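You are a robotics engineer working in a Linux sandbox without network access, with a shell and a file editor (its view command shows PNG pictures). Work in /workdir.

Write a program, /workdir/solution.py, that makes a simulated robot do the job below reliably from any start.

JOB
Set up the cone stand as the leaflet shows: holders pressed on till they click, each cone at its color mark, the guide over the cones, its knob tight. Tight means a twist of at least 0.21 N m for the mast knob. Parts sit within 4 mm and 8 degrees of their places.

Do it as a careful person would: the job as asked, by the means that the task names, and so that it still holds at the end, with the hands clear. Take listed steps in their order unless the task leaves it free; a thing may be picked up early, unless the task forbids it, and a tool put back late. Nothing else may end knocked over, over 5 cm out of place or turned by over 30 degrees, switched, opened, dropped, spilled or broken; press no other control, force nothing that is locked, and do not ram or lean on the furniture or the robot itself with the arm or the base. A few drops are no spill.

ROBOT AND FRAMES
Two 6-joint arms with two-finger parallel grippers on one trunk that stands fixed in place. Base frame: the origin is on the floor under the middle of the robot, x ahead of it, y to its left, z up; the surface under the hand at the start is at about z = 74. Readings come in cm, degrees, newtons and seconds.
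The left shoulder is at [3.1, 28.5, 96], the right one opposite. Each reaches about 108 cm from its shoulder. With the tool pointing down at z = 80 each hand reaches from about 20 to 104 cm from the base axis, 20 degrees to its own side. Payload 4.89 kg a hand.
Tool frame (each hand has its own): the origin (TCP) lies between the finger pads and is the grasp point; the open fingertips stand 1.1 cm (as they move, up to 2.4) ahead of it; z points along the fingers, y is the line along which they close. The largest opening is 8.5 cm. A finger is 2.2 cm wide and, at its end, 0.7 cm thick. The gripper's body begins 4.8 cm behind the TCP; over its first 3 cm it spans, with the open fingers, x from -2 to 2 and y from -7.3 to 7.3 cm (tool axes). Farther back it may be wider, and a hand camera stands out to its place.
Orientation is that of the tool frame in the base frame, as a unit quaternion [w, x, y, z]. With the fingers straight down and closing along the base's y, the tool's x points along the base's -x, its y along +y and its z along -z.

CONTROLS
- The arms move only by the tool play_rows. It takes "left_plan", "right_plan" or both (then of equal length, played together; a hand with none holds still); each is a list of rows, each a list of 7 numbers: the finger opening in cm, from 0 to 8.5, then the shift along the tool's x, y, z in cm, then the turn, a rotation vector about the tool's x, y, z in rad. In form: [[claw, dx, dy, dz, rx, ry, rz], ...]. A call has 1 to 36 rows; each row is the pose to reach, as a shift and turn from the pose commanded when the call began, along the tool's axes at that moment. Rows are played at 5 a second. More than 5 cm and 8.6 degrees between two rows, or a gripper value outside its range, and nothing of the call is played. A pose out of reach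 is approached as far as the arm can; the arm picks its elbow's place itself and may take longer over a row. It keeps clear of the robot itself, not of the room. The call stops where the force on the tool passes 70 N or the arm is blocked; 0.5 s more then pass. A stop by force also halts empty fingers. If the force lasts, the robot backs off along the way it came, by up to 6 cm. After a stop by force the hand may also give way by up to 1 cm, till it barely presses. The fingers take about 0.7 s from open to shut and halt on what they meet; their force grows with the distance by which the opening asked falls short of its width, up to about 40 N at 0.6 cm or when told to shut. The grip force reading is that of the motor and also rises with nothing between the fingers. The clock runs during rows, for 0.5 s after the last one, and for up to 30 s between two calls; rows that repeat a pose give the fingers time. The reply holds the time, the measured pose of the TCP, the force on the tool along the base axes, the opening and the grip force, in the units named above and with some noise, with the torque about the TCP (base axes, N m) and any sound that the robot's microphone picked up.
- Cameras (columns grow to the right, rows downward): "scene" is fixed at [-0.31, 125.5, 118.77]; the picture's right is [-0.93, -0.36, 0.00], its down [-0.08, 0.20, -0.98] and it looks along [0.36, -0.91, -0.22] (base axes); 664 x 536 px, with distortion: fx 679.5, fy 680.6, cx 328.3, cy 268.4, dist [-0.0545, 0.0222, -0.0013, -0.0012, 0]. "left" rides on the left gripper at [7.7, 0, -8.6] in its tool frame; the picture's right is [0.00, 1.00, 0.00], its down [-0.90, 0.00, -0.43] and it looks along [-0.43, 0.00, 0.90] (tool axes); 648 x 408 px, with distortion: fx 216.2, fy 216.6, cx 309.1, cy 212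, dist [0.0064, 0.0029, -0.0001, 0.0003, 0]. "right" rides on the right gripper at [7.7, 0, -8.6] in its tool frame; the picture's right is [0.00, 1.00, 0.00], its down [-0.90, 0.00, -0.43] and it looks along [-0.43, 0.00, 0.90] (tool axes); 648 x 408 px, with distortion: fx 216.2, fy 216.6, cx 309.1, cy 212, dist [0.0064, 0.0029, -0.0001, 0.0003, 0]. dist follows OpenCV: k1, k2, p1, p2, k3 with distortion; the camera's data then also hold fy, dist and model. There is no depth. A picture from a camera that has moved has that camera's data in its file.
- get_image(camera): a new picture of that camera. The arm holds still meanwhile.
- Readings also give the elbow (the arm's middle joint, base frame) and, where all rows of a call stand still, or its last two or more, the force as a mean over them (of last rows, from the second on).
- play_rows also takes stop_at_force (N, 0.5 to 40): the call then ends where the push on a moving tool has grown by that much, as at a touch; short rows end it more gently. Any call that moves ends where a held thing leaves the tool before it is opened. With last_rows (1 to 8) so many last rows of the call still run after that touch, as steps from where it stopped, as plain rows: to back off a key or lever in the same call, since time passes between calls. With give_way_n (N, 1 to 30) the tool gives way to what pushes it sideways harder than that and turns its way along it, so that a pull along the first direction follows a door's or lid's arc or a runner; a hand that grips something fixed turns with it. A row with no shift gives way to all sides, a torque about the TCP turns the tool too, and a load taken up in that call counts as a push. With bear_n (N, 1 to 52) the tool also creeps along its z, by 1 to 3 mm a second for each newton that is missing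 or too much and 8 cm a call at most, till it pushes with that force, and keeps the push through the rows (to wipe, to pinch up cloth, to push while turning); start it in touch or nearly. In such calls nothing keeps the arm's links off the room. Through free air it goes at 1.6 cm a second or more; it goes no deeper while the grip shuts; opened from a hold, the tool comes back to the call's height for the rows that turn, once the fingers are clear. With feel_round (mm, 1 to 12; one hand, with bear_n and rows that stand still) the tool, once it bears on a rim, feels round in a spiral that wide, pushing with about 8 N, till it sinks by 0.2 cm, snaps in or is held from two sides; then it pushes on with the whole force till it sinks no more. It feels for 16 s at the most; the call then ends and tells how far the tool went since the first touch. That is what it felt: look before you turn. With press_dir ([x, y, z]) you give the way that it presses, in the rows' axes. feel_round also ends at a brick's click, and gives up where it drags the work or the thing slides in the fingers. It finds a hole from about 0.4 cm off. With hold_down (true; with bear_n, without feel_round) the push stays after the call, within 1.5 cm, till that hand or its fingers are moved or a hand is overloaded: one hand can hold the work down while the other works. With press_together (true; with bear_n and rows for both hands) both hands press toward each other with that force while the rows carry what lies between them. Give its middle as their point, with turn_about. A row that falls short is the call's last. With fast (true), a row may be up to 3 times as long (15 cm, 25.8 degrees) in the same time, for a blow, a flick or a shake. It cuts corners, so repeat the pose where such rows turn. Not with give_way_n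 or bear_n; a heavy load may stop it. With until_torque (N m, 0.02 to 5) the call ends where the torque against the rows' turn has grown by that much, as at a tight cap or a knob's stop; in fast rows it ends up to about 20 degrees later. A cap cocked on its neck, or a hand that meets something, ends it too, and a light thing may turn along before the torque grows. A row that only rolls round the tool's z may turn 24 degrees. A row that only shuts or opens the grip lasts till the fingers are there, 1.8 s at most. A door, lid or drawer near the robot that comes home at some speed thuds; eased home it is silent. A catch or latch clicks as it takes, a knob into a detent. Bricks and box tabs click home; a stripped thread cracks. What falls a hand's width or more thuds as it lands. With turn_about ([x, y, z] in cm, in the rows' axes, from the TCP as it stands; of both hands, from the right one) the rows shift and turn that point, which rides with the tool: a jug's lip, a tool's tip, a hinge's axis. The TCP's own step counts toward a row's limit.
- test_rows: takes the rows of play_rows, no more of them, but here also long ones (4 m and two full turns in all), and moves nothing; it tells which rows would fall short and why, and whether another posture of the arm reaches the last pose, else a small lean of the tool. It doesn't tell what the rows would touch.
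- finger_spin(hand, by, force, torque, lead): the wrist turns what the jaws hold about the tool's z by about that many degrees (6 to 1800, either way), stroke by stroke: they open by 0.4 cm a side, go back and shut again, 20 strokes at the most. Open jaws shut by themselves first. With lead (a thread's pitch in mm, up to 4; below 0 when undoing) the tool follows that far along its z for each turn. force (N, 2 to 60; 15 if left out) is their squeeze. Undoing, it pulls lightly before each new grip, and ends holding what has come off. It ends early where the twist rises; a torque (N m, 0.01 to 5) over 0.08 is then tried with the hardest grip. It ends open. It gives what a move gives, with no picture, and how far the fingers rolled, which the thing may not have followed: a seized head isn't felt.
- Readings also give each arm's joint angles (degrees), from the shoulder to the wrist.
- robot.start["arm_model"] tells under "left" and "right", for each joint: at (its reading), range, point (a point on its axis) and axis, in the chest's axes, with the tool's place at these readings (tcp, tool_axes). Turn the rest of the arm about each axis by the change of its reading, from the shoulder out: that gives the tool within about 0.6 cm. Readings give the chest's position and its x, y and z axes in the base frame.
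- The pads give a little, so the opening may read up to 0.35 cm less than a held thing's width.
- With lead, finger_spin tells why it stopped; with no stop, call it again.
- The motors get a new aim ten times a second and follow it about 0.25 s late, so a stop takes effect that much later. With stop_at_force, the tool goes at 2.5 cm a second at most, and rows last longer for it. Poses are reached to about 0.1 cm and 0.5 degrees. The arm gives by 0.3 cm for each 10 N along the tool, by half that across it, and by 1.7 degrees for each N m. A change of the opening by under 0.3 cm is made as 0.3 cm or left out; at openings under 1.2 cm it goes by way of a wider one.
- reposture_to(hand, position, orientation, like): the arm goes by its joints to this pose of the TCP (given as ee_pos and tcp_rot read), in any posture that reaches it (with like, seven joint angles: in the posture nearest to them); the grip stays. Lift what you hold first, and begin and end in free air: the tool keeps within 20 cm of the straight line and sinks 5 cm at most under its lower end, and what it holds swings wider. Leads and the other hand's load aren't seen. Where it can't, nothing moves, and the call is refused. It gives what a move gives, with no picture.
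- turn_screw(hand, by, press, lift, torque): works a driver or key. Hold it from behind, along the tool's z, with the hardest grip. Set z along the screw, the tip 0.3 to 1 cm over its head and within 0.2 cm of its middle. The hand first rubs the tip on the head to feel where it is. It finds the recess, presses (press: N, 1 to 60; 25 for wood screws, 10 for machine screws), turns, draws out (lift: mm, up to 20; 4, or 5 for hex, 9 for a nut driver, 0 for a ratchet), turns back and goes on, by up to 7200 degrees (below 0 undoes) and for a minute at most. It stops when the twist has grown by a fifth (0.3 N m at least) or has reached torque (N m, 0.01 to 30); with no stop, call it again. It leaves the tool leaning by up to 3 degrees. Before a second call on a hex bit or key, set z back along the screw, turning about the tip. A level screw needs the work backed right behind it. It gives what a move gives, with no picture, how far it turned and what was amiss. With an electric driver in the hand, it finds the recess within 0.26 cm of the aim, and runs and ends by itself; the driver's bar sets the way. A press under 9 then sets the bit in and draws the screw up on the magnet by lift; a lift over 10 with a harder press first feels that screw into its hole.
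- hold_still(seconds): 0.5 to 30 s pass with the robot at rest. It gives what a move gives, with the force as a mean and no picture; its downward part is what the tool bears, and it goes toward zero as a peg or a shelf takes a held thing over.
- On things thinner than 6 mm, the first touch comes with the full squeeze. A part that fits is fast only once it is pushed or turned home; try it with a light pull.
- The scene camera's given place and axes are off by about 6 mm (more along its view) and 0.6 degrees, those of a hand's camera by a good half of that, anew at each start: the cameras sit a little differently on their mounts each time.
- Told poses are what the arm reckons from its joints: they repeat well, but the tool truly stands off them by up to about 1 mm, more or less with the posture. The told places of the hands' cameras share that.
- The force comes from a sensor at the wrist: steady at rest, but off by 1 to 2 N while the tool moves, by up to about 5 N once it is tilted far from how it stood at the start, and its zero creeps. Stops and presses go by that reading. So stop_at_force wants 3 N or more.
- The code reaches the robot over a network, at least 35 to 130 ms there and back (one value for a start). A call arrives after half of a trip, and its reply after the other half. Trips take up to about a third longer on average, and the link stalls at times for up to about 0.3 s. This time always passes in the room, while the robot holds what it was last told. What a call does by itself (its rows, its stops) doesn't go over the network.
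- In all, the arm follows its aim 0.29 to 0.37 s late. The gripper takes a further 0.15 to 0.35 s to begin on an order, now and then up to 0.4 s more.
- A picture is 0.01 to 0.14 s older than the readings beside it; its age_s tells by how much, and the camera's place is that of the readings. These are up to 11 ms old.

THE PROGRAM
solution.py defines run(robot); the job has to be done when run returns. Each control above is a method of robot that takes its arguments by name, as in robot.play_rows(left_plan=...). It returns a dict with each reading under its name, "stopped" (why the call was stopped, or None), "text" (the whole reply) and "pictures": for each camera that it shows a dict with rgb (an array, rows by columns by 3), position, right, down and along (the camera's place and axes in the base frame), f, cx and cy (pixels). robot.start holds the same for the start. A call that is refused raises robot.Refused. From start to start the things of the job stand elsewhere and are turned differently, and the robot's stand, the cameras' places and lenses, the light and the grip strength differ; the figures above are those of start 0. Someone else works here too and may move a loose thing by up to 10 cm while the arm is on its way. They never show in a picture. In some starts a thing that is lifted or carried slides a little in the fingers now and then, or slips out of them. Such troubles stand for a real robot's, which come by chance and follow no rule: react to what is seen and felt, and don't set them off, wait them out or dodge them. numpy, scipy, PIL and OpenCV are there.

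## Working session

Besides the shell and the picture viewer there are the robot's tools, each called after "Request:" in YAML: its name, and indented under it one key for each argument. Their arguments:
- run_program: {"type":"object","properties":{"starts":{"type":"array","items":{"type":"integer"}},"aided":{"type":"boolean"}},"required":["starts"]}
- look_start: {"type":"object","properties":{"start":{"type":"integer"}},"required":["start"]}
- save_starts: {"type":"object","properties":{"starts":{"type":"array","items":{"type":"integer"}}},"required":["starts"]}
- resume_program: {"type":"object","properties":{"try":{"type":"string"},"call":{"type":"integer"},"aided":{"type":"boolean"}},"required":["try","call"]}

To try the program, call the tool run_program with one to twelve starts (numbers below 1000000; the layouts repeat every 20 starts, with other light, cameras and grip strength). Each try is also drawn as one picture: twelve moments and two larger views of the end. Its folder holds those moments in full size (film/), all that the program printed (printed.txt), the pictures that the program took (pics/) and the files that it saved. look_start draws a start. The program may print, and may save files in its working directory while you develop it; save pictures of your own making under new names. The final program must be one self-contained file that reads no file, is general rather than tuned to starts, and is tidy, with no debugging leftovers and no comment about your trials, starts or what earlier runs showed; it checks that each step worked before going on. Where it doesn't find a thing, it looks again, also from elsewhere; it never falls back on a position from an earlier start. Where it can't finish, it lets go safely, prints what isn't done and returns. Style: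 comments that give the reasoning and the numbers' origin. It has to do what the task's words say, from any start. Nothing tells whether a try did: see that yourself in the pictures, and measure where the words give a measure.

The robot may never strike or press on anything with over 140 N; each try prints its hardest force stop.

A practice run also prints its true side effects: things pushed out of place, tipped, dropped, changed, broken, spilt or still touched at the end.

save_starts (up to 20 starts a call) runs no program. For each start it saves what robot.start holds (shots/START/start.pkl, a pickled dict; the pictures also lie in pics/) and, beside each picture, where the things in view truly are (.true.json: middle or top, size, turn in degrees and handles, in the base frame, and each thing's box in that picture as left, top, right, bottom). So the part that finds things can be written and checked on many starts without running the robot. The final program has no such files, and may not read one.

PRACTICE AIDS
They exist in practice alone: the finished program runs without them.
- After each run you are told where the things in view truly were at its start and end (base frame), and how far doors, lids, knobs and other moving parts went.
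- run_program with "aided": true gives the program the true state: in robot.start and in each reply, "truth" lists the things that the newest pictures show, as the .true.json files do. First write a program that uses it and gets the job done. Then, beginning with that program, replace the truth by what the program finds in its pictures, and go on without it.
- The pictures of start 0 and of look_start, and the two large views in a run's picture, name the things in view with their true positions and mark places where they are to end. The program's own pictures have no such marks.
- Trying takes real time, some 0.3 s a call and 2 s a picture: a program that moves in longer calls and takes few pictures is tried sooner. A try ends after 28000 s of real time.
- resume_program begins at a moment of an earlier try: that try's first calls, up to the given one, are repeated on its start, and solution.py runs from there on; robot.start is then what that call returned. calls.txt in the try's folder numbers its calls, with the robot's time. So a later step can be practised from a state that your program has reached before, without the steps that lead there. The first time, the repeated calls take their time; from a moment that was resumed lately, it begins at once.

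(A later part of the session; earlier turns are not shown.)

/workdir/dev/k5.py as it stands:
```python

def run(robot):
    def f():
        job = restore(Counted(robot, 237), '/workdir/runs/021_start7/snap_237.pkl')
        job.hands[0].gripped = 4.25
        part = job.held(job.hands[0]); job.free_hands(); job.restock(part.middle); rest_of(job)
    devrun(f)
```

```bash
cd /workdir/dev; wc -l p*.py x_log.py k5.py; cat build.sh; cat p1_geom.py p2_models.py
```

```text
   77 p1_geom.py
  241 p2_models.py
  235 p3_vision.py
  142 p4_hand.py
  221 p5_scene.py
  544 p6_job.py
   14 pk.py
   88 x_log.py
    7 k5.py
 1569 total
#!/bin/sh
cd /workdir/dev; cat p1_geom.py p2_models.py p3_vision.py p4_hand.py p5_scene.py p6_job.py "$@" > ../solution.py; python3 -m pyflakes ../solution.py 2>/dev/null | head; python3 -m py_compile ../solution.py
import itertools
from dataclasses import dataclass
from functools import cached_property

import cv2
import numpy as np
from scipy.ndimage import gaussian_filter1d, maximum_filter
from scipy.spatial.transform import Rotation

# ---------------------------------------------------------------- geometry (cm, degrees)

X, Y, Z = np.eye(3)


def unit(v):
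    return v / np.maximum(np.linalg.norm(v, axis=-1, keepdims=True), 1e-9)


def turn(axis, degrees):
    return Rotation.from_rotvec(unit(np.asarray(axis, float)) * np.radians(degrees)).as_matrix()


def rotvec(R):
    return Rotation.from_matrix(R).as_rotvec()


def swing(a, b):
    """The shortest turn that takes direction a to direction b."""
    return turn(np.cross(a, b), angle(a, b))


def angle(a, b):
    return np.degrees(np.arccos(np.clip(unit(a) @ unit(b), -1, 1)))


def wrap(degrees, period=360.0):
    return (degrees + period / 2) % period - period / 2


def flat(v):
    """Length of a vector as seen from above."""
    return np.linalg.norm(np.asarray(v)[..., :2], axis=-1)


class Pose:
    """A place p and axes R. pose @ pose chains two, pose @ points moves points."""

    def __init__(self, p=(0, 0, 0), R=np.eye(3)):
        self.p, self.R = np.array(p, float), np.array(R, float)

    def __matmul__(self, other):
        if isinstance(other, Pose):
            return Pose(self.p + self.R @ other.p, self.R @ other.R)
        return np.asarray(other, float) @ self.R.T + self.p

    def inv(self):
        return Pose(-self.R.T @ self.p, self.R.T)

    def shifted(self, d):
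        return Pose(self.p + d, self.R)

    def nudged(self, twist):
        return Pose(self.p + twist[:3], Rotation.from_rotvec(twist[3:]).as_matrix() @ self.R)

    @property
    def yaw(self):
        return np.degrees(np.arctan2(self.R[1, 0] - self.R[0, 1], self.R[0, 0] + self.R[1, 1]))

    @property
    def up(self):
        return self.R[:, 2]

    @property
    def tilt(self):
        return angle(self.up, Z)


# ---------------------------------------------------------------- shapes of the kit

BRIGHT, DARK, EITHER = 1, -1, 0   # how the inner side of an edge compares with the outer side


class Shape:
    """The edges of a part that show in a picture, and convex solids that say what it hides.

    Its origin is the middle of its foot, z is up, and x points to the back of the stand.
    """

    def __init__(self, spacing=0.3):
        self.spacing = spacing
        self.edges = np.zeros((0, 11))   # point, tangent, outward direction, polarity, edge number
        self.barrels = []                # round flanks, whose outline depends on the viewpoint
        self.solids = []                 # each an array of planes n . x <= d
        self.hull = np.zeros((0, 3))     # points about 1.5 cm apart along the solids' borders

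    def _add(self, points, tangents, outward, polarity):
        number = self.edges[-1, 10] + 1 if len(self.edges) else 0
        columns = [np.broadcast_to(a, points.shape) for a in (points, tangents, outward)]
        columns.append(np.tile([polarity, number], (len(points), 1)))
        self.edges = np.vstack([self.edges, np.hstack(columns)])

    def _border(self, a, b):
        self.hull = np.unique(np.vstack([self.hull, np.linspace(a, b, 2 + int(np.linalg.norm(b - a) / 1.5))]), axis=0)

    def line(self, a, b, outward, polarity=EITHER):
        a, b = np.array(a, float), np.array(b, float)
        n = max(3, int(np.linalg.norm(b - a) / self.spacing))
        margin = min(0.2 / np.linalg.norm(b - a), 0.25)   # corners are blurred, so keep off them
        self._add(a + np.linspace(margin, 1 - margin, n)[:, None] * (b - a), unit(b - a), outward, polarity)

    def outline(self, corners, z, polarity=EITHER):
        """A level polygon, corners counter-clockwise."""
        for a, b in zip(corners, corners[1:] + corners[:1]):
            self.line((*a, z), (*b, z), unit(np.array([b[1] - a[1], a[0] - b[0], 0.0])), polarity)

    def circle(self, radius, z, polarity=EITHER, at=(0, 0)):
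        a = np.linspace(0, 2 * np.pi, max(16, int(2 * np.pi * radius / self.spacing)), endpoint=False)
        out = np.stack([np.cos(a), np.sin(a), 0 * a], 1)
        self._add(out * radius + (*at, z), np.cross(Z, out), out, polarity)

    def solid(self, corners, z0, z1):
        planes = [(0, 0, 1, z1), (0, 0, -1, -z0)]
        for a, b in zip(corners, corners[1:] + corners[:1]):
            n = unit(np.array([b[1] - a[1], a[0] - b[0]], float))
            planes.append((*n, 0, n @ a))
            for ends in (((*a, z0), (*b, z0)), ((*a, z1), (*b, z1)), ((*a, z0), (*a, z1))):
                self._border(*np.array(ends, float))
        self.solids.append(np.array(planes, float))

    def prism(self, corners, z0, z1, top=EITHER, foot=None, uprights=None):
        """A solid with its top edges and, where a polarity is given, its foot and upright edges."""
        self.solid(corners, z0, z1)
        self.outline(corners, z1, top)
        if foot is not None:
            self.outline(corners, z0, foot)
        if uprights is not None:
            for c in corners:
                self.line((*c, z0), (*c, z1), unit(np.append(c - np.mean(corners, 0), 0)), uprights)

    def barrel(self, r0, z0, r1, z1, polarity=EITHER, at=(0, 0)):
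        """A round solid from radius r0 at height z0 to r1 at z1; polarity None leaves its outline out."""
        a = np.linspace(0, 2 * np.pi, 16, endpoint=False)
        n = unit(np.stack([np.cos(a), np.sin(a), np.full(16, (r0 - r1) / (z1 - z0))], 1))
        foot = np.stack([np.cos(a), np.sin(a), 0 * a], 1) * r0 * np.cos(np.pi / 16) + (*at, z0)
        self.solids.append(np.vstack([np.c_[n, (n * foot).sum(1)], (0, 0, 1, z1), (0, 0, -1, -z0)]))
        for out in np.stack([np.cos(a), np.sin(a), 0 * a], 1)[::2]:
            self._border(out * r0 + (*at, z0), out * r1 + (*at, z1))
        if polarity is not None:
            self.barrels.append((r0, z0, r1, z1, polarity, at))

    def edges_from(self, eye):
        """All edges, with the outlines of the round flanks as seen from eye (in the part's axes)."""
        found = [self.edges]
        for k, (r0, z0, r1, z1, polarity, at) in enumerate(self.barrels):
            e = eye - (*at, 0)
            grazing = (r0 + (r1 - r0) * (e[2] - z0) / (z1 - z0)) / max(flat(e), 1e-6)
            if abs(grazing) < 0.95:
                t = np.linspace(0.08, 0.92, max(3, int((z1 - z0) / self.spacing)))[:, None]
                for a in np.arctan2(e[1], e[0]) + np.arccos(grazing) * np.array([1, -1]):
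                    out = np.array([np.cos(a), np.sin(a), 0])
                    low, high = out * r0 + (*at, z0), out * r1 + (*at, z1)
                    rest = np.r_[unit(high - low), out, polarity, -1 - k]
                    found.append(np.hstack([low + t * (high - low), np.tile(rest, (len(t), 1))]))
        return np.vstack(found)

    def hides(self, eye, points):
        """Which of the points lie behind one of the solids, seen from eye (all in the part's axes)."""
        hidden = np.zeros(len(points), bool)
        for planes in self.solids:
            rate = (points - eye) @ planes[:, :3].T
            rate = np.where(np.abs(rate) < 1e-9, 1e-9, rate)
            t = (planes[:, 3] - 0.015 - planes[:, :3] @ eye) / rate   # 0.015: a part's own edges stay visible
            enter = np.where(rate < 0, t, 0).max(1)
            hidden |= enter < np.minimum(np.where(rate > 0, t, 1).min(1), 1)
        return hidden

    def gap(self, points):
        """How far the points lie outside the solids; near corners this errs on the small side."""
        return np.min([(points @ planes[:, :3].T - planes[:, 3]).max(1) for planes in self.solids], 0)


def rectangle(x0, x1, y0, y1):
    return [(x0, y0), (x1, y0), (x1, y1), (x0, y1)]


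def square(side, x=0.0, y=0.0):
    return rectangle(x - side / 2, x + side / 2, y - side / 2, y + side / 2)


# The sizes of the kit, measured in calibrated close-ups of the hand cameras (good to about 0.03 cm).
PIN_Y = (11.25, 3.75, -3.75, -11.25)   # marks 1 to 4; the base's origin lies in the middle of this row
PLATE_TOP, PIN_TOP = 1.6, 7.6
SOCKET_X, SOCKET_TOP = 6.4, 4.6
MARK_X = -4.0
HOLDER_TOP, FLANGE_TOP = 4.5, 0.5
CONE_TOP = 11.4
MAST_TOP, MAST_BORE = 14.0, 3.0
COLLAR_TOP, ROD_SHOULDER, ROD_TOP = 12.15, 14.25, 15.55
HUB_TOP, BAR_TOP = 2.2, 1.2
GUIDE_REST = 1.0                       # the guide lies on blocks this high
KNOB_TOP = 1.8
BOARD_HALF, BOARD_THICK = np.array([16.0, 42.0]), 0.9


def board_shape():
    """The board that the kit is laid out on: a dark mat in a pale rim, 0.6 cm wide. Its origin is on top."""
    s, (x, y) = Shape(1.5), BOARD_HALF
    s.solid(rectangle(-x, x, -y, y), -BOARD_THICK, 0)
    s.outline(rectangle(0.6 - x, x - 0.6, 0.6 - y, y - 0.6), 0, DARK)
    return s


def base_shape():
    s = Shape(0.5)
    s.solid([(-4.9, -15.2), (4.0, -15.2), (8.4, -3.8), (8.4, 3.8), (4.0, 15.2), (-4.9, 15.2)], 0, PLATE_TOP)
    s.line((-4.95, -13.5, PLATE_TOP - 0.15), (-4.95, 13.5, PLATE_TOP - 0.15), -X)
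    s.line((8.4, -3.2, PLATE_TOP), (8.4, 3.2, PLATE_TOP), X)
    for side in (1, -1):
        s.line((-3, 15.38 * side, PLATE_TOP), (2.6, 15.38 * side, PLATE_TOP), Y * side)
        s.line((4.63, 13.73 * side, PLATE_TOP), (8.03, 4.73 * side, PLATE_TOP), unit(np.array([9.0, 3.4 * side, 0])))
    s.spacing = 0.3
    s.prism(square(3.2, SOCKET_X), PLATE_TOP, SOCKET_TOP, uprights=EITHER)
    s.outline(square(1.86, SOCKET_X), SOCKET_TOP, DARK)
    for y in PIN_Y:
        z = PLATE_TOP + 0.05   # the marks are labels; their front edges blend with that of the plate
        s.line((MARK_X + 0.7, y - 2, z), (MARK_X + 0.7, y + 2, z), X)
        for side in (1, -1):
            s.line((MARK_X - 0.7, y + 2 * side, z), (MARK_X + 0.7, y + 2 * side, z), Y * side)
        s.barrel(0.3, PLATE_TOP, 0.3, PIN_TOP - 0.7, at=(0, y))
    return s


def holder_shape(aloft=False):
    """On the board the flange's side is as dark as the mat; in the air it is as bright as its top."""
    s = Shape(0.25)
    s.barrel(2.4, 0, 2.4, FLANGE_TOP, None)
    s.barrel(1.72, FLANGE_TOP, 1.38, HOLDER_TOP - 0.3)
    s.barrel(1.38, HOLDER_TOP - 0.3, 1.15, HOLDER_TOP, None)
    s.circle(2.42, 0.03 if aloft else FLANGE_TOP, BRIGHT)
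    s.circle(1.15, HOLDER_TOP)
    s.circle(0.3, HOLDER_TOP, DARK)
    return s


def cone_shape():
    s = Shape(0.3)
    s.barrel(2.25, 0, 2.2, 1.1, None)
    s.barrel(2.9, 1.1, 2.05, 9.8)
    s.barrel(1.25, 9.8, 1.15, CONE_TOP, None)
    s.circle(2.82, 1.25)
    s.circle(1.16, CONE_TOP)
    s.circle(0.81, CONE_TOP, DARK)
    s.circle(1.28, 10.5)
    return s


def mast_shape():
    s = Shape(0.3)
    s.prism(square(1.78), 0, MAST_TOP, foot=EITHER, uprights=EITHER)
    s.outline(square(1.22), MAST_TOP, DARK)
    return s


def rod_shape():
    s = Shape(0.25)
    s.prism(square(2.6), COLLAR_TOP - 0.2, COLLAR_TOP, foot=EITHER)
    s.prism(square(1.18), 0, ROD_SHOULDER, foot=EITHER, uprights=EITHER)
    s.barrel(0.28, ROD_SHOULDER, 0.28, ROD_TOP)
    return s


def guide_shape():
    s = Shape(0.3)
    s.prism(square(2.78), 0, HUB_TOP, uprights=EITHER)
    s.outline(square(1.25), HUB_TOP, DARK)
    s.solid(rectangle(-SOCKET_X, -1.4, -0.7, 0.7), 0, BAR_TOP)
    for side in (1, -1):
        s.line((0.8 - SOCKET_X, 0.66 * side, BAR_TOP), (-1.4, 0.66 * side, BAR_TOP), Y * side)
    s.spacing = 0.5
    s.prism(rectangle(-SOCKET_X - 0.8, -SOCKET_X + 0.8, -12.8, 12.8), 0, BAR_TOP, BRIGHT, BRIGHT)
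    for y in PIN_Y:
        s.circle(0.33, BAR_TOP, DARK, (-SOCKET_X, y))
    return s


def knob_shape():
    s = Shape(0.2)
    s.barrel(1.47, 0, 1.48, KNOB_TOP - 0.3, DARK)
    s.barrel(1.48, KNOB_TOP - 0.3, 1.22, KNOB_TOP, None)
    s.circle(1.42, 0.08, DARK)
    s.circle(1.22, KNOB_TOP)
    return s


def stand_shape(corners, z0, z1):
    s = Shape()
    s.solid(corners, z0, z1)
    return s


def fingertip(opening):
    """How far the fingertips stand ahead of the TCP: they swing on 5.7 cm links, from 1.1 (open) to 2.4."""
    return 2.4 - 5.715 + np.sqrt(5.715 ** 2 - (opening / 2 - 0.6) ** 2)


def gripper_shape(opening):
    """Solids for what the hand hides from its own camera; on the large side, as edges close to it mislead."""
    s, tip, w = Shape(), fingertip(opening), opening / 2
    for side in (1, -1):
        s.solid(rectangle(-1.2, 1.2, *sorted((side * (w - 0.12), side * (w + 1.0)))), tip - 3.9, tip + 0.1)
        s.solid(rectangle(-0.9, 0.9, *sorted((side * (w + 0.5), side * (w + 1.7)))), tip - 4.0, tip - 1.8)
        s.solid(rectangle(-1.5, 1.5, *sorted((side * (w + 0.3), side * (w + 3.4)))), -9.0, tip - 4.0)
        s.solid(rectangle(-2.1, 2.1, *sorted((side * (w + 0.1), side * (w + 1.8)))), -9.0, tip - 3.7)
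    s.solid(rectangle(-2.1, 2.1, -w - 0.5, w + 0.5), -9.0, -5.3)
    s.solid(rectangle(-3.2, 3.2, -4.0, 4.0), -12.0, -6.3)
    return s
```

```bash
cd /workdir/dev; cat p3_vision.py p4_hand.py
```

```text
# ---------------------------------------------------------------- measuring in pictures

DIRECTIONS = 16   # into which edges are sorted for the search


def camera_pose(picture):
    axes = np.stack([picture["right"], picture["down"], picture["along"]], 1)
    return Pose(picture["position"], Rotation.from_matrix(axes).as_matrix())


class View:
    """One picture, with the camera's place corrected by the calibrated error of its mount."""

    def __init__(self, picture, told, mount, hand):
        self.told, self.camera = told, told @ mount
        self.focal = np.array([picture["f"], picture.get("fy", picture["f"])])
        self.centre = np.array([picture["cx"], picture["cy"]])
        self.dist = picture.get("dist", np.zeros(5))
        self.rgb = np.asarray(picture["rgb"], np.float32)
        self.hand = hand   # (shape, pose) of the gripper, which is always in the picture

    def project(self, points):
        q = self.camera.inv() @ points
        depth = np.maximum(q[..., 2], 0.1)
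        x, y = np.clip(q[..., 0] / depth, -3, 3), np.clip(q[..., 1] / depth, -3, 3)
        k1, k2, p1, p2, k3 = self.dist
        r = x * x + y * y
        radial = 1 + r * (k1 + r * (k2 + r * k3))
        bent = [x * radial + 2 * p1 * x * y + p2 * (r + 2 * x * x), y * radial + p1 * (r + 2 * y * y) + 2 * p2 * x * y]
        return np.stack(bent, -1) * self.focal + self.centre

    def pixels(self, points):
        uv = np.clip(np.round(self.project(points)), 0, np.array(self.rgb.shape[1::-1]) - 1).astype(int)
        return uv[..., 1], uv[..., 0]

    @cached_property
    def beyond_hand(self):
        """Which pixels show the room, and not the hand or the picture's border."""
        rows, columns = self.rgb.shape[:2]
        uv = np.mgrid[1.5:columns:4, 1.5:rows:4].T
        rays = np.dstack([(uv - self.centre) / self.focal, np.ones(uv.shape[:2])])
        shape, pose = self.hand
        camera = pose.inv() @ self.camera
        hidden = shape.hides(camera.p, camera @ (30 * rays.reshape(-1, 3))).reshape(uv.shape[:2])
        return np.pad(np.kron(~hidden, np.ones((4, 4), bool))[4:rows - 4, 4:columns - 4], 4)

    def shows(self, points, screens=(), past_hand=False):
        """Which points lie in the picture and aren't hidden by the hand or by the (shape, pose) screens."""
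        seen = (points - self.camera.p) @ self.camera.R[:, 2] > 2
        if not past_hand:
            uv = self.project(points)
            seen &= ((uv > 4) & (uv < np.array(self.rgb.shape[1::-1]) - 5)).all(1)
            screens = (self.hand, *screens)
        for shape, pose in screens:
            back = pose.inv()
            seen[seen] = ~shape.hides(back @ self.camera.p, back @ points[seen])
        return seen

    def sample(self, uv, image=None):
        uv = np.asarray(uv, np.float32)
        return cv2.remap(self.rgb if image is None else image, uv[..., 0], uv[..., 1], cv2.INTER_LINEAR,
                         borderMode=cv2.BORDER_REPLICATE)

    def edges(self, shape, pose, screens=(), past_hand=False):
        """The shape's visible edges (base frame), and their places, directions and outward normals in the picture."""
        edges = shape.edges_from(pose.inv() @ self.camera.p)
        edges = np.hstack([pose @ edges[:, :3], edges[:, 3:6] @ pose.R.T, edges[:, 6:9] @ pose.R.T, edges[:, 9:]])
        edges = edges[self.shows(edges[:, :3], [(shape, pose), *screens], past_hand)]
        uv = self.project(edges[:, :3])
        along = unit(self.project(edges[:, :3] + 0.01 * edges[:, 3:6]) - uv)
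        outward = self.project(edges[:, :3] + 0.01 * edges[:, 6:9]) - uv
        normal = along[:, ::-1] * (1, -1)
        return edges, uv, along, normal * np.where((outward * normal).sum(1) < 0, -1, 1)[:, None]

    def match(self, shape, pose, reach, screens=()):
        """Looks across each visible edge of the shape, up to reach pixels, for its edge in the picture.

        Returns the edges, their normals in the picture, how far off the edge was found, and a weight
        from 0 (none found) to 1 (a clear one).
        """
        edges, uv, along, normal = self.edges(shape, pose, screens)
        if not len(edges):
            return edges, normal, np.zeros(0), np.zeros(0)
        steps = np.arange(-np.ceil(reach) - 2, np.ceil(reach) + 2.1, 0.5)
        across = uv[:, None] + steps[:, None] * normal[:, None]
        profile = np.mean([self.sample(across + k * along[:, None]) for k in (-1, 0, 1)], 0)
        slope = 2 * gaussian_filter1d(profile, 1.2, axis=1, order=1, mode="nearest")
        polarity = edges[:, 9:10]
        strength = np.where(polarity == EITHER, np.sqrt((slope ** 2).mean(2)), -polarity * slope.mean(2))
        # Contrast counts against the brightness nearby, so that an edge in shadow is as good as one in the light.
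        contrast = strength / (gaussian_filter1d(profile.mean(2), 3, axis=1, mode="nearest") + 30)
        clarity = np.clip((contrast - 0.012) / 0.05, 0, 1)
        peak = (strength >= np.roll(strength, 1, 1)) & (strength > np.roll(strength, -1, 1)) & (np.abs(steps) <= reach)
        merit = peak * clarity * np.sqrt(np.maximum(contrast, 0)) * np.exp(-(steps / reach) ** 2)
        row, best = np.arange(len(uv)), np.clip(merit.argmax(1), 1, len(steps) - 2)
        a, b, c = (strength[row, best + k] for k in (-1, 0, 1))
        offset = steps[best] + 0.5 * np.clip(0.5 * (a - c) / np.minimum(a - 2 * b + c, -1e-6), -1, 1)
        return edges, normal, offset, clarity[row, best] * (merit[row, best] > 0)

    @cached_property
    def edge_maps(self):
        """How clear an edge lies within 2 px of each pixel (0 to 255), by [polarity matters, its normal's direction]."""
        smooth = cv2.GaussianBlur(self.rgb, (0, 0), 0.8)
        du, dv = cv2.Sobel(smooth, -1, 1, 0, scale=1 / 8), cv2.Sobel(smooth, -1, 0, 1, scale=1 / 8)
        level = cv2.GaussianBlur(smooth.mean(2), (0, 0), 1.5) + 30
        steepest = np.sqrt((du ** 2 + dv ** 2).mean(2))
        maps = np.zeros((2, DIRECTIONS, *level.shape), np.uint8)
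        for k in range(DIRECTIONS):
            a = 2 * np.pi * k / DIRECTIONS
            slope = du * float(np.cos(a)) + dv * float(np.sin(a))
            either = np.sqrt((slope ** 2).mean(2))
            for matters, strength in enumerate((either, -slope.mean(2))):
                clarity = np.clip((strength / level - 0.012) / 0.06, 0, 1) * (either > 0.92 * steepest)
                maps[matters, k] = 255 * cv2.GaussianBlur(cv2.dilate(clarity, np.ones((3, 3))), (0, 0), 0.8)
        return maps

    def votes(self, shape, pose, shifts, screens=()):
        """For each shift of the pose the sum of clarity along the shape's edges, and how many points that sums."""
        edges, _, _, normal = self.edges(shape, pose, screens, past_hand=True)
        keep = np.linspace(0, len(edges) - 1, min(len(edges), 80)).astype(int)
        edges, normal = edges[keep], normal[keep] * np.where(edges[keep, 9:10] == DARK, -1, 1)
        direction = np.round(np.arctan2(normal[:, 1], normal[:, 0]) / (2 * np.pi) * DIRECTIONS).astype(int) % DIRECTIONS
        v, u = self.pixels(edges[:, :3] + shifts[:, None])
        seen = self.beyond_hand[v, u]
        return (seen * self.edge_maps[(edges[:, 9] != EITHER).astype(int), direction, v, u]).sum(1) / 255, seen.sum(1)

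    def gradient(self, points, normal):
        """Pixels along the normal for each cm that the points move (base axes)."""
        uv = self.project(points)
        return np.stack([((self.project(points + 0.01 * a) - uv) * normal).sum(1) for a in (X, Y, Z)], 1) / 0.01


class Belief:
    """What is known of a pose before looking.

    sigma is in cm and degrees, along and about the given axes; the shifts are those of pivot, a point of the part.
    """

    def __init__(self, pose, sigma, axes=np.eye(3), pivot=(0, 0, 0)):
        self.pose = pose
        at_pivot = np.eye(6)
        at_pivot[:3, 3:] = np.cross(np.eye(3), pose.R @ pivot).T
        scaled = at_pivot.T @ np.kron(np.eye(2), axes) / np.r_[sigma[:3], np.radians(sigma[3:])]
        self.information = scaled @ scaled.T

    def pull(self, pose):
        return self.information @ np.r_[self.pose.p - pose.p, rotvec(self.pose.R @ pose.R.T)]


EDGE_NOISE = 0.6   # px; more than one edge point's scatter, since neighbours share their errors


def edge_rows(view, shape, pose, reach, screens):
    """One weighted linear equation for each edge found: by the part's twist, by the camera's, and the misfit."""
    edges, normal, offset, weight = view.match(shape, pose, reach, screens)
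    points = edges[:, :3]
    g = view.gradient(points, normal)
    w = np.sqrt(weight / (1 + (offset / (0.3 * reach)) ** 2) ** 2) / (EDGE_NOISE * max(1, reach / 2))
    by_part = np.hstack([g, np.cross(points - pose.p, g)])
    by_camera = -np.hstack([g @ view.told.R, np.cross(points - view.camera.p, g) @ view.told.R])
    return by_part * w[:, None], by_camera * w[:, None], offset * w


def fit(shape, belief, views, screens=(), reaches=(6, 4, 3, 2, 1.5, 1.5), start=None):
    """Moves a shape till its edges lie on those in the pictures (Gauss-Newton, with a narrowing search)."""
    pose = start or belief.pose
    for reach in reaches:
        H, b = belief.information.copy(), belief.pull(pose)
        for view in views:
            J, _, misfit = edge_rows(view, shape, pose, reach, screens)
            H, b = H + J.T @ J, b + J.T @ misfit
        pose = pose.nudged(np.linalg.solve(H, b))
    return pose


def agreement(shape, pose, views, screens=()):
    """The share of the visible edge points that the pictures bear out to within a pixel."""
    hits = []
    for view in views:
        slack = np.hypot(0.9, 0.06 * view.focal[0] / np.linalg.norm(view.camera.p - pose.p))   # and 0.06 cm of the shape
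        _, _, offset, weight = view.match(shape, pose, 2 * slack, screens)
        hits.append(np.minimum(2 * weight, 1) * np.exp(-(offset / slack) ** 2))
    hits = np.concatenate(hits)
    return hits.sum() / max(len(hits), 25)


def search(shape, ways, middle, half, views, screens=()):
    """Yields, likeliest first, poses of a shape that rests in one of the ways (poses) within half (x, y) of middle."""
    top = middle + Z * max((way @ shape.hull)[:, 2].max() for way in ways)
    nearest = min(np.linalg.norm(view.camera.p - top) / view.focal[0] for view in views)
    step, n = 3 * nearest, 12   # 3 px, as edge_maps forgives 2; what is visible is worked out once for n by n places
    shifts = step * (np.array([(i, j, 0) for i in range(n) for j in range(n)]) - (n - 1) / 2 * (X + Y))
    tiles = [step * n * (np.arange(k) - (k - 1) / 2) for k in np.ceil(2 * np.array(half) / (step * n)).astype(int)]
    found = []
    for way, x, y in itertools.product(ways, *tiles):
        pose = way.shifted(middle + (x, y, 0))
        sums, counts = zip(*(view.votes(shape, pose, shifts, screens) for view in views))
        scores = sum(sums) / np.maximum(sum(counts), 30 * len(views))
        found += [(scores[k], pose, shifts[k]) for k in np.argsort(-scores)[:12]]
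    told = []
    for _, pose, shift in sorted(found, key=lambda item: -item[0])[:600]:
        pose = pose.shifted(shift)
        if all(flat(pose.p - other.p) > 1.2 or angle(pose.up, other.up) > 40 for other in told):
            told.append(pose)
            yield pose


def calibrate(views, things, mount):
    """Finds the error of a hand camera's mount from parts that it saw under several rolls and tilts.

    things is a list of (shape, belief); the parts' poses are refined along with the mount.
    """
    poses = [belief.pose for _, belief in things]
    as_told = Belief(Pose(), (0.5, 0.5, 0.5, 0.5, 0.5, 0.5))   # the mount is off by some mm and tenths of a degree
    for reach in (12, 10, 8, 8, 6, 4, 3, 2, 2, 1.5, 1.5):
        H, b = np.zeros((6 + 6 * len(things),) * 2), np.zeros(6 + 6 * len(things))
        H[:6, :6], b[:6] = as_told.information, as_told.pull(mount)
        for k, (shape, belief) in enumerate(things):
            own = np.arange(6 * k + 6, 6 * k + 12)
            H[np.ix_(own, own)], b[own] = belief.information, belief.pull(poses[k])
            both = np.r_[:6, own]
            for view in views:
                view.camera = view.told @ mount
                by_part, by_camera, misfit = edge_rows(view, shape, poses[k], reach, ())
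                J = np.hstack([by_camera, by_part])
                H[np.ix_(both, both)] += J.T @ J
                b[both] += J.T @ misfit
        step = np.linalg.solve(H, b).reshape(-1, 6)
        mount = mount.nudged(step[0])
        poses = [pose.nudged(twist) for pose, twist in zip(poses, step[1:])]
    for view in views:
        view.camera = view.told @ mount
    return mount, poses


# ---------------------------------------------------------------- the hands

DOWN = np.diag([-1.0, 1.0, -1.0])   # fingers straight down, the camera on the robot's side


class Trouble(Exception):
    """A step didn't work out; the text says what was seen or felt."""


class Impasse(Exception):
    """Trouble that another try wouldn't mend."""


def tool_axes(yaw=0.0, lean=0.0):
    """Fingers down, their tips leaning away from the camera by lean, all turned about the vertical by yaw."""
    return turn(Z, yaw) @ turn(Y, -lean) @ DOWN


def heading(tool):
    return Pose(R=tool.R @ DOWN).yaw


def roll_and_rest(a, b):
    """The turn from tool pose a to b: about the vertical (by way of heading 0, not through the wrist's stop), and the rest."""
    roll = heading(b) - heading(a)
    return roll, rotvec(a.R.T @ turn(Z, -roll) @ b.R)


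def between(a, b, t):
    roll, rest = roll_and_rest(a, b)
    return Pose(a.p + t * (b.p - a.p), turn(Z, t * roll) @ a.R @ Rotation.from_rotvec(t * rest).as_matrix())


def line(a, b, step):
    """Tool poses from a (left out) to b, within the 8.6 degrees that a row may turn."""
    roll, rest = roll_and_rest(a, b)
    n = int(np.ceil(max(np.linalg.norm(b.p - a.p) / step, (abs(roll) + np.degrees(np.linalg.norm(rest))) / 8, 1)))
    return [between(a, b, k / n) for k in range(1, n + 1)]


def hand_balls(opening):
    """Balls (x, y, z, radius in the tool frame) that enclose the fingers, the body, the camera and the wrist."""
    tip, w = fingertip(opening), opening / 2
    balls = [(0, 0, -8, 4.2), (0, 0, -12, 4.5), (0, 0, -17, 5.0), (0, 0, -24.2, 6.5),
             (8.2, 0, -9.7, 3.2), (4.5, 0, -12, 2.5), (-4.5, 0, -12, 2.0)]
    for s in (1, -1):
        balls += [(x, s * (w + y), tip, 0.05) for x in (-1.1, 0, 1.1) for y in (0, 0.7)]
        balls += [(x, s * (w + 0.4), tip - z, 0.7) for x in (-0.6, 0.6) for z in (0.9, 1.8)]
        balls += [(0, s * (w + 0.7), tip - 3, 1.4), (0, s * (w + 1.3), tip - 5, 2.0), (0, s * (w + 1.0), -6, 2.3)]
    return np.array(balls, float)


class Hand:
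    """One arm with its gripper and camera. Poses are in a frame that both hands agree on."""

    def __init__(self, robot, side):
        self.robot, self.side = robot, side
        self.outward = 1 if side == "left" else -1
        self.shoulder = np.add(robot.start["chest position"], robot.start["arm_model"][side]["point"][0])
        self.mount = Pose()          # the error of the camera's mount
        self.bias = np.zeros(3)      # what this arm reads more than the common frame
        self.opening = 8.5           # as asked; width is as measured
        self.gripped = 0.0           # the width at the last grip
        self.clicked = False         # whether a click was heard since this was last cleared
        self.read(robot.start)
        self.eye = self.pose.inv() @ camera_pose(robot.start["pictures"][side])   # the camera in the tool frame

    def read(self, reply):
        w, x, y, z = reply[self.side + "_tcp_rot"]
        self.pose = Pose(reply[self.side + "_ee_pos"] - self.bias, Rotation.from_quat([x, y, z, w]).as_matrix())
        self.width = reply[self.side + "_width"]
        self.force, self.torque = np.array(reply[self.side + "_force"]), np.array(reply[self.side + "_ft_torque"])
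        self.stopped = reply["stopped"]
        self.clicked |= "snap" in reply["text"] or "click" in reply["text"]

    def wrist(self, tool):
        """The middle of the joint that ends the forearm, and the share of the arm's length that it takes.

        From arm_model: the last two axes meet 24.2 behind the TCP, 13.4 inward of the arm's plane and
        10 from that joint; upper arm and forearm are 81.7 together.
        """
        w = tool.p - 24.2 * tool.up - self.shoulder
        bearing = np.arctan2(w[1], w[0]) + self.outward * np.arcsin(min(13.4 / flat(w), 1))
        across = np.array([-np.sin(bearing), np.cos(bearing), 0])
        link = unit(np.cross(across, tool.up))
        joint = w + 10 * link - (w @ across) * across
        rolled_too_far = max(angle(link, tool.R[:, 0]), abs(heading(tool) - np.degrees(bearing))) > 160   # stops: 175
        return self.shoulder + joint, np.inf if rolled_too_far else np.linalg.norm(joint) / 81.7

    def reaches(self, *tools, stretch=0.975):
        """By default the elbow must stay bent by 25 degrees; straighter, the arm no longer moves finely."""
        return all(self.wrist(tool)[1] < stretch for tool in tools)

    def play(self, tools, **options):
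        """Goes through the tool poses, till the end or a stop."""
        per_call = 36 if abs(heading(tools[-1]) - heading(self.pose)) < 150 else 18   # rotation vectors end at 180
        for first in range(0, len(tools), per_call):
            steps = [self.pose.inv() @ tool for tool in tools[first:first + per_call]]
            rows = [[float(v) for v in (self.opening, *step.p, *rotvec(step.R))] for step in steps]
            self.read(self.robot.play_rows(**{self.side + "_plan": rows}, **options))
            if self.stopped:
                return

    def move(self, goal, step=3.5):
        """A straight move through what should be free air."""
        self.play(line(self.pose, goal, step) + [goal])
        if self.stopped or np.linalg.norm(self.pose.p - goal.p) > 1:
            raise Trouble(self.stopped.split(";")[0] if self.stopped else f"the {self.side} hand fell short")

    def feel(self, shift, force):
        """Moves by shift or till the push has grown by force."""
        self.play(line(self.pose, self.pose.shifted(shift), 0.4), stop_at_force=force)

    def press(self, direction, force, seconds):
        self.play([self.pose] * int(5 * seconds), bear_n=force, press_dir=[float(v) for v in direction @ self.pose.R])

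    def relax(self, free):
        """Gives way till the force is that of free air, so that the hand doesn't spring when it lets go."""
        for _ in range(5):
            load = self.force - free
            if np.linalg.norm(load) < 2.5:
                return
            along = load @ self.pose.up * self.pose.up   # the arm gives 0.03 cm/N along the tool, half of that across
            self.play(line(self.pose, self.pose.shifted(0.02 * (load + along)), 1))

    def jaws(self, opening):
        self.opening = opening
        self.play([self.pose] * 2)

    def holds(self):
        return self.opening == 0 and abs(self.width - self.gripped) < 0.7

    def wait(self, seconds):
        self.read(self.robot.hold_still(seconds=seconds))

    def look(self):
        """The camera's axes are told more finely than the tool's, the tool's place more truly than the camera's."""
        picture = self.robot.get_image(camera=self.side)["pictures"][self.side]
        self.pose = Pose(self.pose.p, camera_pose(picture).R @ self.eye.R.T)
        return View(picture, self.pose @ self.eye, self.mount, (gripper_shape(self.width), self.pose))
```

```bash
cd /workdir/dev; cat p5_scene.py
```

```text
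# ---------------------------------------------------------------- what is where

@dataclass(eq=False)
class Kind:
    name: str
    shape: Shape
    top: float             # its height
    period: int = 0        # the turn after which it looks and fits the same; 0 for round parts
    rest: float = 0.0      # how far over the board it is laid out
    lying: float = 90.0    # its tilt when it lies on its side
    tips: float = 0.0      # how far over its foot the fingertips go
    width: float = 0.0     # its width between the fingers there
    foot: float = 0.0      # its width at the foot, if it can stand on its head and be gripped there
    clear: float = 0.0     # how far over its seat it is free of what it goes on
    mouth: float = 0.0     # how far over its seat it stops if it misses
    push: float = 0.0      # N that bring it home
    aloft: Shape = None    # its shape in the air, where that differs

    @property
    def turns(self):
        return [Pose(R=turn(Z, a)) for a in range(0, 360, self.period or 15)]

    def resting(self, tilt, bearing, height=0.0):
        """A pose in which it rests that high over the origin, its top tilted towards the bearing."""
        R = turn(Z, bearing) @ turn(Y, tilt)
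        return Pose(-R[:, 2] * (1, 1, 0) * self.top / 2 + Z * (height - (self.shape.hull @ R[2]).min()), R)


BASE = Kind("base", base_shape(), PIN_TOP, 360)
# A holder slides down its pin with up to 14 N and clicks at about 25 N; the other fits are loose.
HOLDER = Kind("holder", holder_shape(), HOLDER_TOP, lying=105, tips=1.3, width=3.2, foot=4.8,
              clear=6.0, mouth=6.0, push=28, aloft=holder_shape(aloft=True))
CONE = Kind("cone", cone_shape(), CONE_TOP, lying=95, tips=7.7, width=4.25, clear=5.6, mouth=5.5, push=8)
MAST = Kind("mast", mast_shape(), MAST_TOP, 90, tips=10.7, width=1.8, clear=3.0, mouth=3.0, push=20)
ROD = Kind("rod", rod_shape(), ROD_TOP, 90, lying=86.5, tips=12.45, width=1.2, clear=3.0, mouth=3.0, push=20)
GUIDE = Kind("guide", guide_shape(), HUB_TOP, 360, GUIDE_REST, tips=0.3, width=2.8, clear=3.4, mouth=2.1, push=8)
KNOB = Kind("knob", knob_shape(), KNOB_TOP, tips=0.35, width=2.95, foot=2.95, clear=1.2, mouth=1.2)
KIT = {BASE: 1, GUIDE: 1, CONE: 4, MAST: 1, ROD: 1, HOLDER: 4, KNOB: 1}   # large before small: they hide things
BOARD = board_shape()
# Agreement: right fits mostly reach 0.6 to 0.9, wrong ones stay under 0.55 and bare board under 0.3.
GOOD, FAIR, FAINT = 0.6, 0.45, 0.33


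class Part:
    """A part of the kit. It rides with its carrier: the hand that holds it, or the part that it is set on."""

    def __init__(self, kind):
        self.kind, self.carrier, self.local = kind, None, Pose()
        self.lost = True     # it has to be looked for
        self.colour = None
        self.home = None     # where it was last picked up
        self.seat = None     # once it is mounted: its place on its carrier, without the play

    @property
    def pose(self):
        return self.carrier.pose @ self.local if self.carrier else self.local

    @property
    def middle(self):
        return self.pose @ (0, 0, self.kind.top / 2)

    def put(self, pose, carrier=None):
        self.carrier, self.local, self.lost = carrier, carrier.pose.inv() @ pose if carrier else pose, False

    def lose(self):
        self.put(self.pose)
        self.lost = True

    def stack(self):
        """Itself and the parts that it rests on."""
        return [self] + (self.carrier.stack() if isinstance(self.carrier, Part) else [])


def find_board(views):
    """The board's pose from its green mat, or None: first by the green area, then by the mat's edges."""
    grid = np.stack(np.meshgrid(np.arange(15.0, 110), np.arange(-85.0, 86), [74 + BOARD_THICK], indexing="ij"), -1)[:, :, 0]
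    votes = np.zeros(grid.shape[:2], np.float32)
    for view in views:
        green, light = (view.rgb[..., 1] + 3) / (view.rgb[..., 0] + 3), view.rgb.sum(2)
        green /= np.median(green[light >= np.percentile(light, 80)])   # the pale table tells the colour cast
        seen = view.shows(grid.reshape(-1, 3)).reshape(votes.shape)
        votes += seen * np.where(view.sample(view.project(grid), green) > 1.25, 1, -0.5)
    share = cv2.blur(votes, tuple(int(2 * half) - 1 for half in BOARD_HALF[::-1]), borderType=cv2.BORDER_CONSTANT)
    middle = grid[np.unravel_index(share.argmax(), share.shape)]
    ways = [Pose(R=turn(Z, a)) for a in np.arange(-12, 12.1, 1.5)]
    pose = fit(BOARD, Belief(next(search(BOARD, ways, middle, (2, 2), views)), (1, 1, 0.05, 0.05, 0.05, 1)), views)
    return pose if share.max() > 0.2 and agreement(BOARD, pose, views) > 0.2 else None


def resting_ways(kind, doubt):
    """Poses on the board in which a part may rest: as laid out (doubt 0), or in ever rarer ways (1 to 3)."""
    def around(tilts, step, height=0.0):
        return [kind.resting(tilt, a, height) for tilt in tilts for a in np.arange(0, 360, step)]

    if kind.period == 360:   # flat things: askew, or slid off their blocks
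        return [[kind.resting(0, a, kind.rest) for a in (-3, 0, 3)],
                [kind.resting(0, a, z) for a in range(-45, 46, 3) for z in {0, kind.rest}],
                around([0], 3, kind.rest / 2), []][doubt]
    step = 8 if kind.top > 10 else 15   # so that its ends are never more than half a cm off
    return [[Pose()],
            [Pose((0, 0, z), turn(Z, a)) for z in (0, -BOARD_THICK) for a in range(0, kind.period or 1, 15)]
            + around([17, 33] if kind.top < 10 else [8], 45, -0.6),   # with one side off the board's rim
            around([kind.lying], step) + [kind.resting(180, 0)] * bool(kind.foot),
            around([kind.lying], step, PLATE_TOP) + around([25, 50, 72, 112], 2 * step)][doubt]   # on or against something


def colour_at(points, views, screens):
    """The typical logarithms of red, green and blue at the points; the median leaves out glare and print."""
    seen = [view.sample(view.project(points)[None])[0][view.shows(points, screens)] for view in views]
    seen = np.vstack(seen)
    return np.log(np.median(seen, 0) + 5) if len(seen) else None


def best(scored):
    return max(scored, key=lambda item: item[0])


class Scene:
    """The board, the parts and what must not be touched."""

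    def __init__(self, board):
        self.board = board
        self.parts = [Part(kind) for kind, count in KIT.items() for _ in range(count)]
        self.blocks = {}      # (shape, pose) of the wooden blocks that some kinds are laid out on
        self.room = Shape()   # in the board's frame: the table, and the leaflet, which leans back behind the board
        self.room.solid(square(300), -10, -BOARD_THICK)
        self.room.solids.append(np.array([(-0.894, 0, 0.447, -15.6), (0, 0, 1, 27), (0, 1, 0, 32), (0, -1, 0, 32)]))

    def all(self, kind):
        return [part for part in self.parts if part.kind is kind]

    def one(self, kind):
        return self.all(kind)[0]

    def loose(self, kind):
        return [part for part in self.all(kind) if not part.carrier]

    def known(self, but=None):
        """The parts whose places are known, but for one and what rides on it."""
        return [part for part in self.parts if not any(under.lost or under is but for under in part.stack())]

    def screens(self, but=None):
        """(shape, pose) of all that may hide or hinder something."""
        return [(part.kind.shape, part.pose) for part in self.known(but)] + list(self.blocks.values())

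    def gap(self, points, but=None):
        return np.min([shape.gap(pose.inv() @ points) for shape, pose in self.screens(but)] + [np.full(len(points), 99)], 0)

    def clearance(self, hand, tools, opening, part=None, grip=None):
        """The least gaps to the ground and to all but part, of the hand at these poses, with part at grip if given."""
        balls = hand_balls(opening)
        if grip:
            balls = np.vstack([balls, np.pad(grip @ part.kind.shape.hull, ((0, 0), (0, 1)))])
        points = np.vstack([np.vstack([tool @ balls[:, :3], hand.wrist(tool)[0]]) for tool in tools])
        radii = np.tile(np.append(balls[:, 3], 8), len(tools))
        ground = min((shape.gap(self.board.inv() @ points) - radii).min() for shape in (BOARD, self.room))
        return ground, (self.gap(points, part) - radii).min()

    def is_free(self, kind, pose, but=None):
        """Whether a part could be there without sharing room with another, or with the table or the leaflet."""
        points = pose @ np.vstack([kind.shape.hull, np.outer((0.25, 0.5, 0.75), Z * kind.top)])
        others = [(part.kind.shape, part.pose) for part in self.known(but)]
        return all(shape.gap(at.inv() @ points).min() > -0.5 for shape, at in [(self.room, self.board), *others])

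    def refine(self, kind, guess, views, screens):
        """(agreement, pose) of a loose part. One view tells only its place on the board; several tell a tilt too."""
        play = 0.5 if kind in (MAST, ROD) else 0.05   # these two stand loosely in their blocks
        guesses, fits = [guess], []
        if len(views) > 1:
            pose = fit(kind.shape, Belief(guess, (1, 1, 0.5, 10, 10, 5), pivot=Z * kind.top / 2), views, screens)
            fits.append((agreement(kind.shape, pose, views, screens) - 0.06, pose))   # level, unless clearly not
            heights = self.board.p[2] + np.array([kind.rest, 0, -BOARD_THICK, PLATE_TOP])
            level = Pose((*pose.p[:2], heights[np.abs(heights - pose.p[2]).argmin()]), turn(Z, pose.yaw))
            guesses = [level] * (pose.tilt < 40)
        for guess in guesses:
            pose = fit(kind.shape, Belief(guess, (1, 1, 0.02, play, play, 4)), views, screens)
            fits.append((agreement(kind.shape, pose, views, screens), pose))
        return best(fits)

    def candidates(self, kind, ways, middle, half, views, count, but=None):
        """(agreement, pose) of what looks like a part of that kind and isn't one of the known parts."""
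        screens, middle = self.screens(but), np.append(middle[:2], self.board.p[2])
        guesses = (pose for pose in search(kind.shape, ways, middle, half, views, screens) if self.is_free(kind, pose, but))
        found = [self.refine(kind, guess, views, screens) for guess in itertools.islice(guesses, count)]
        return [(score, pose) for score, pose in found if score > FAINT and self.is_free(kind, pose, but)]

    def take_stock(self, kinds, regions, doubts=4):
        """Looks for the lost parts of these kinds; a region is (middle, half, views). Tells whether all were found.

        A fair fit is accepted only after all the ways of resting have failed to give a good one.
        """
        found = {kind: [] for kind in kinds}
        for doubt, kind in itertools.product(range(doubts + 1), kinds):
            lost = [part for part in self.all(kind) if part.lost]
            ways = [Pose(R=self.board.R) @ way for way in resting_ways(kind, doubt)] if doubt < doubts else []
            for middle, half, views in regions if lost and ways else ():
                found[kind] += [(*item, views) for item in self.candidates(kind, ways, middle, half, views, 2 * len(lost) + 3)]
            for score, pose, views in sorted(found[kind], key=lambda item: -item[0]):
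                if lost and score > (GOOD if doubt < doubts else FAIR) and self.is_free(kind, pose):
                    print("   stock", kind.name, doubt, round(score, 2), pose.p, round(pose.yaw), round(pose.tilt), [round(item[0], 2) for item in found[kind]])  # DEV
                    self.place(lost.pop(), pose, views)
        return not any(part.lost for part in self.parts if part.kind in kinds)

    def place(self, part, pose, views):
        part.put(pose)
        if part.kind is CONE:
            flank = [turn(Z, a) @ (3.05 - 0.095 * z, 0, z) for a in range(0, 360, 20) for z in (4, 6, 8)]
            part.colour = colour_at(pose @ flank, views, self.screens())
        elif part.kind in (MAST, ROD) and pose.tilt < 10:
            self.blocks[part.kind] = (stand_shape(square(3.6), 0, 2.4), pose)

    def track(self, part, views, half=1.5):
        """Measures a loose part where it was last seen; tells whether it is still there."""
        way = Pose((0, 0, part.pose.p[2] - self.board.p[2]), part.pose.R)
        score, pose = best(self.candidates(part.kind, [way], part.pose.p, (half, half), views, 2, part) + [(0, None)])
        if pose:
            print("   track", part.kind.name, round(score, 2), pose.p, round(pose.yaw, 1), round(pose.tilt, 1), views[-1].no)  # DEV
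            part.put(pose)
        return score
```

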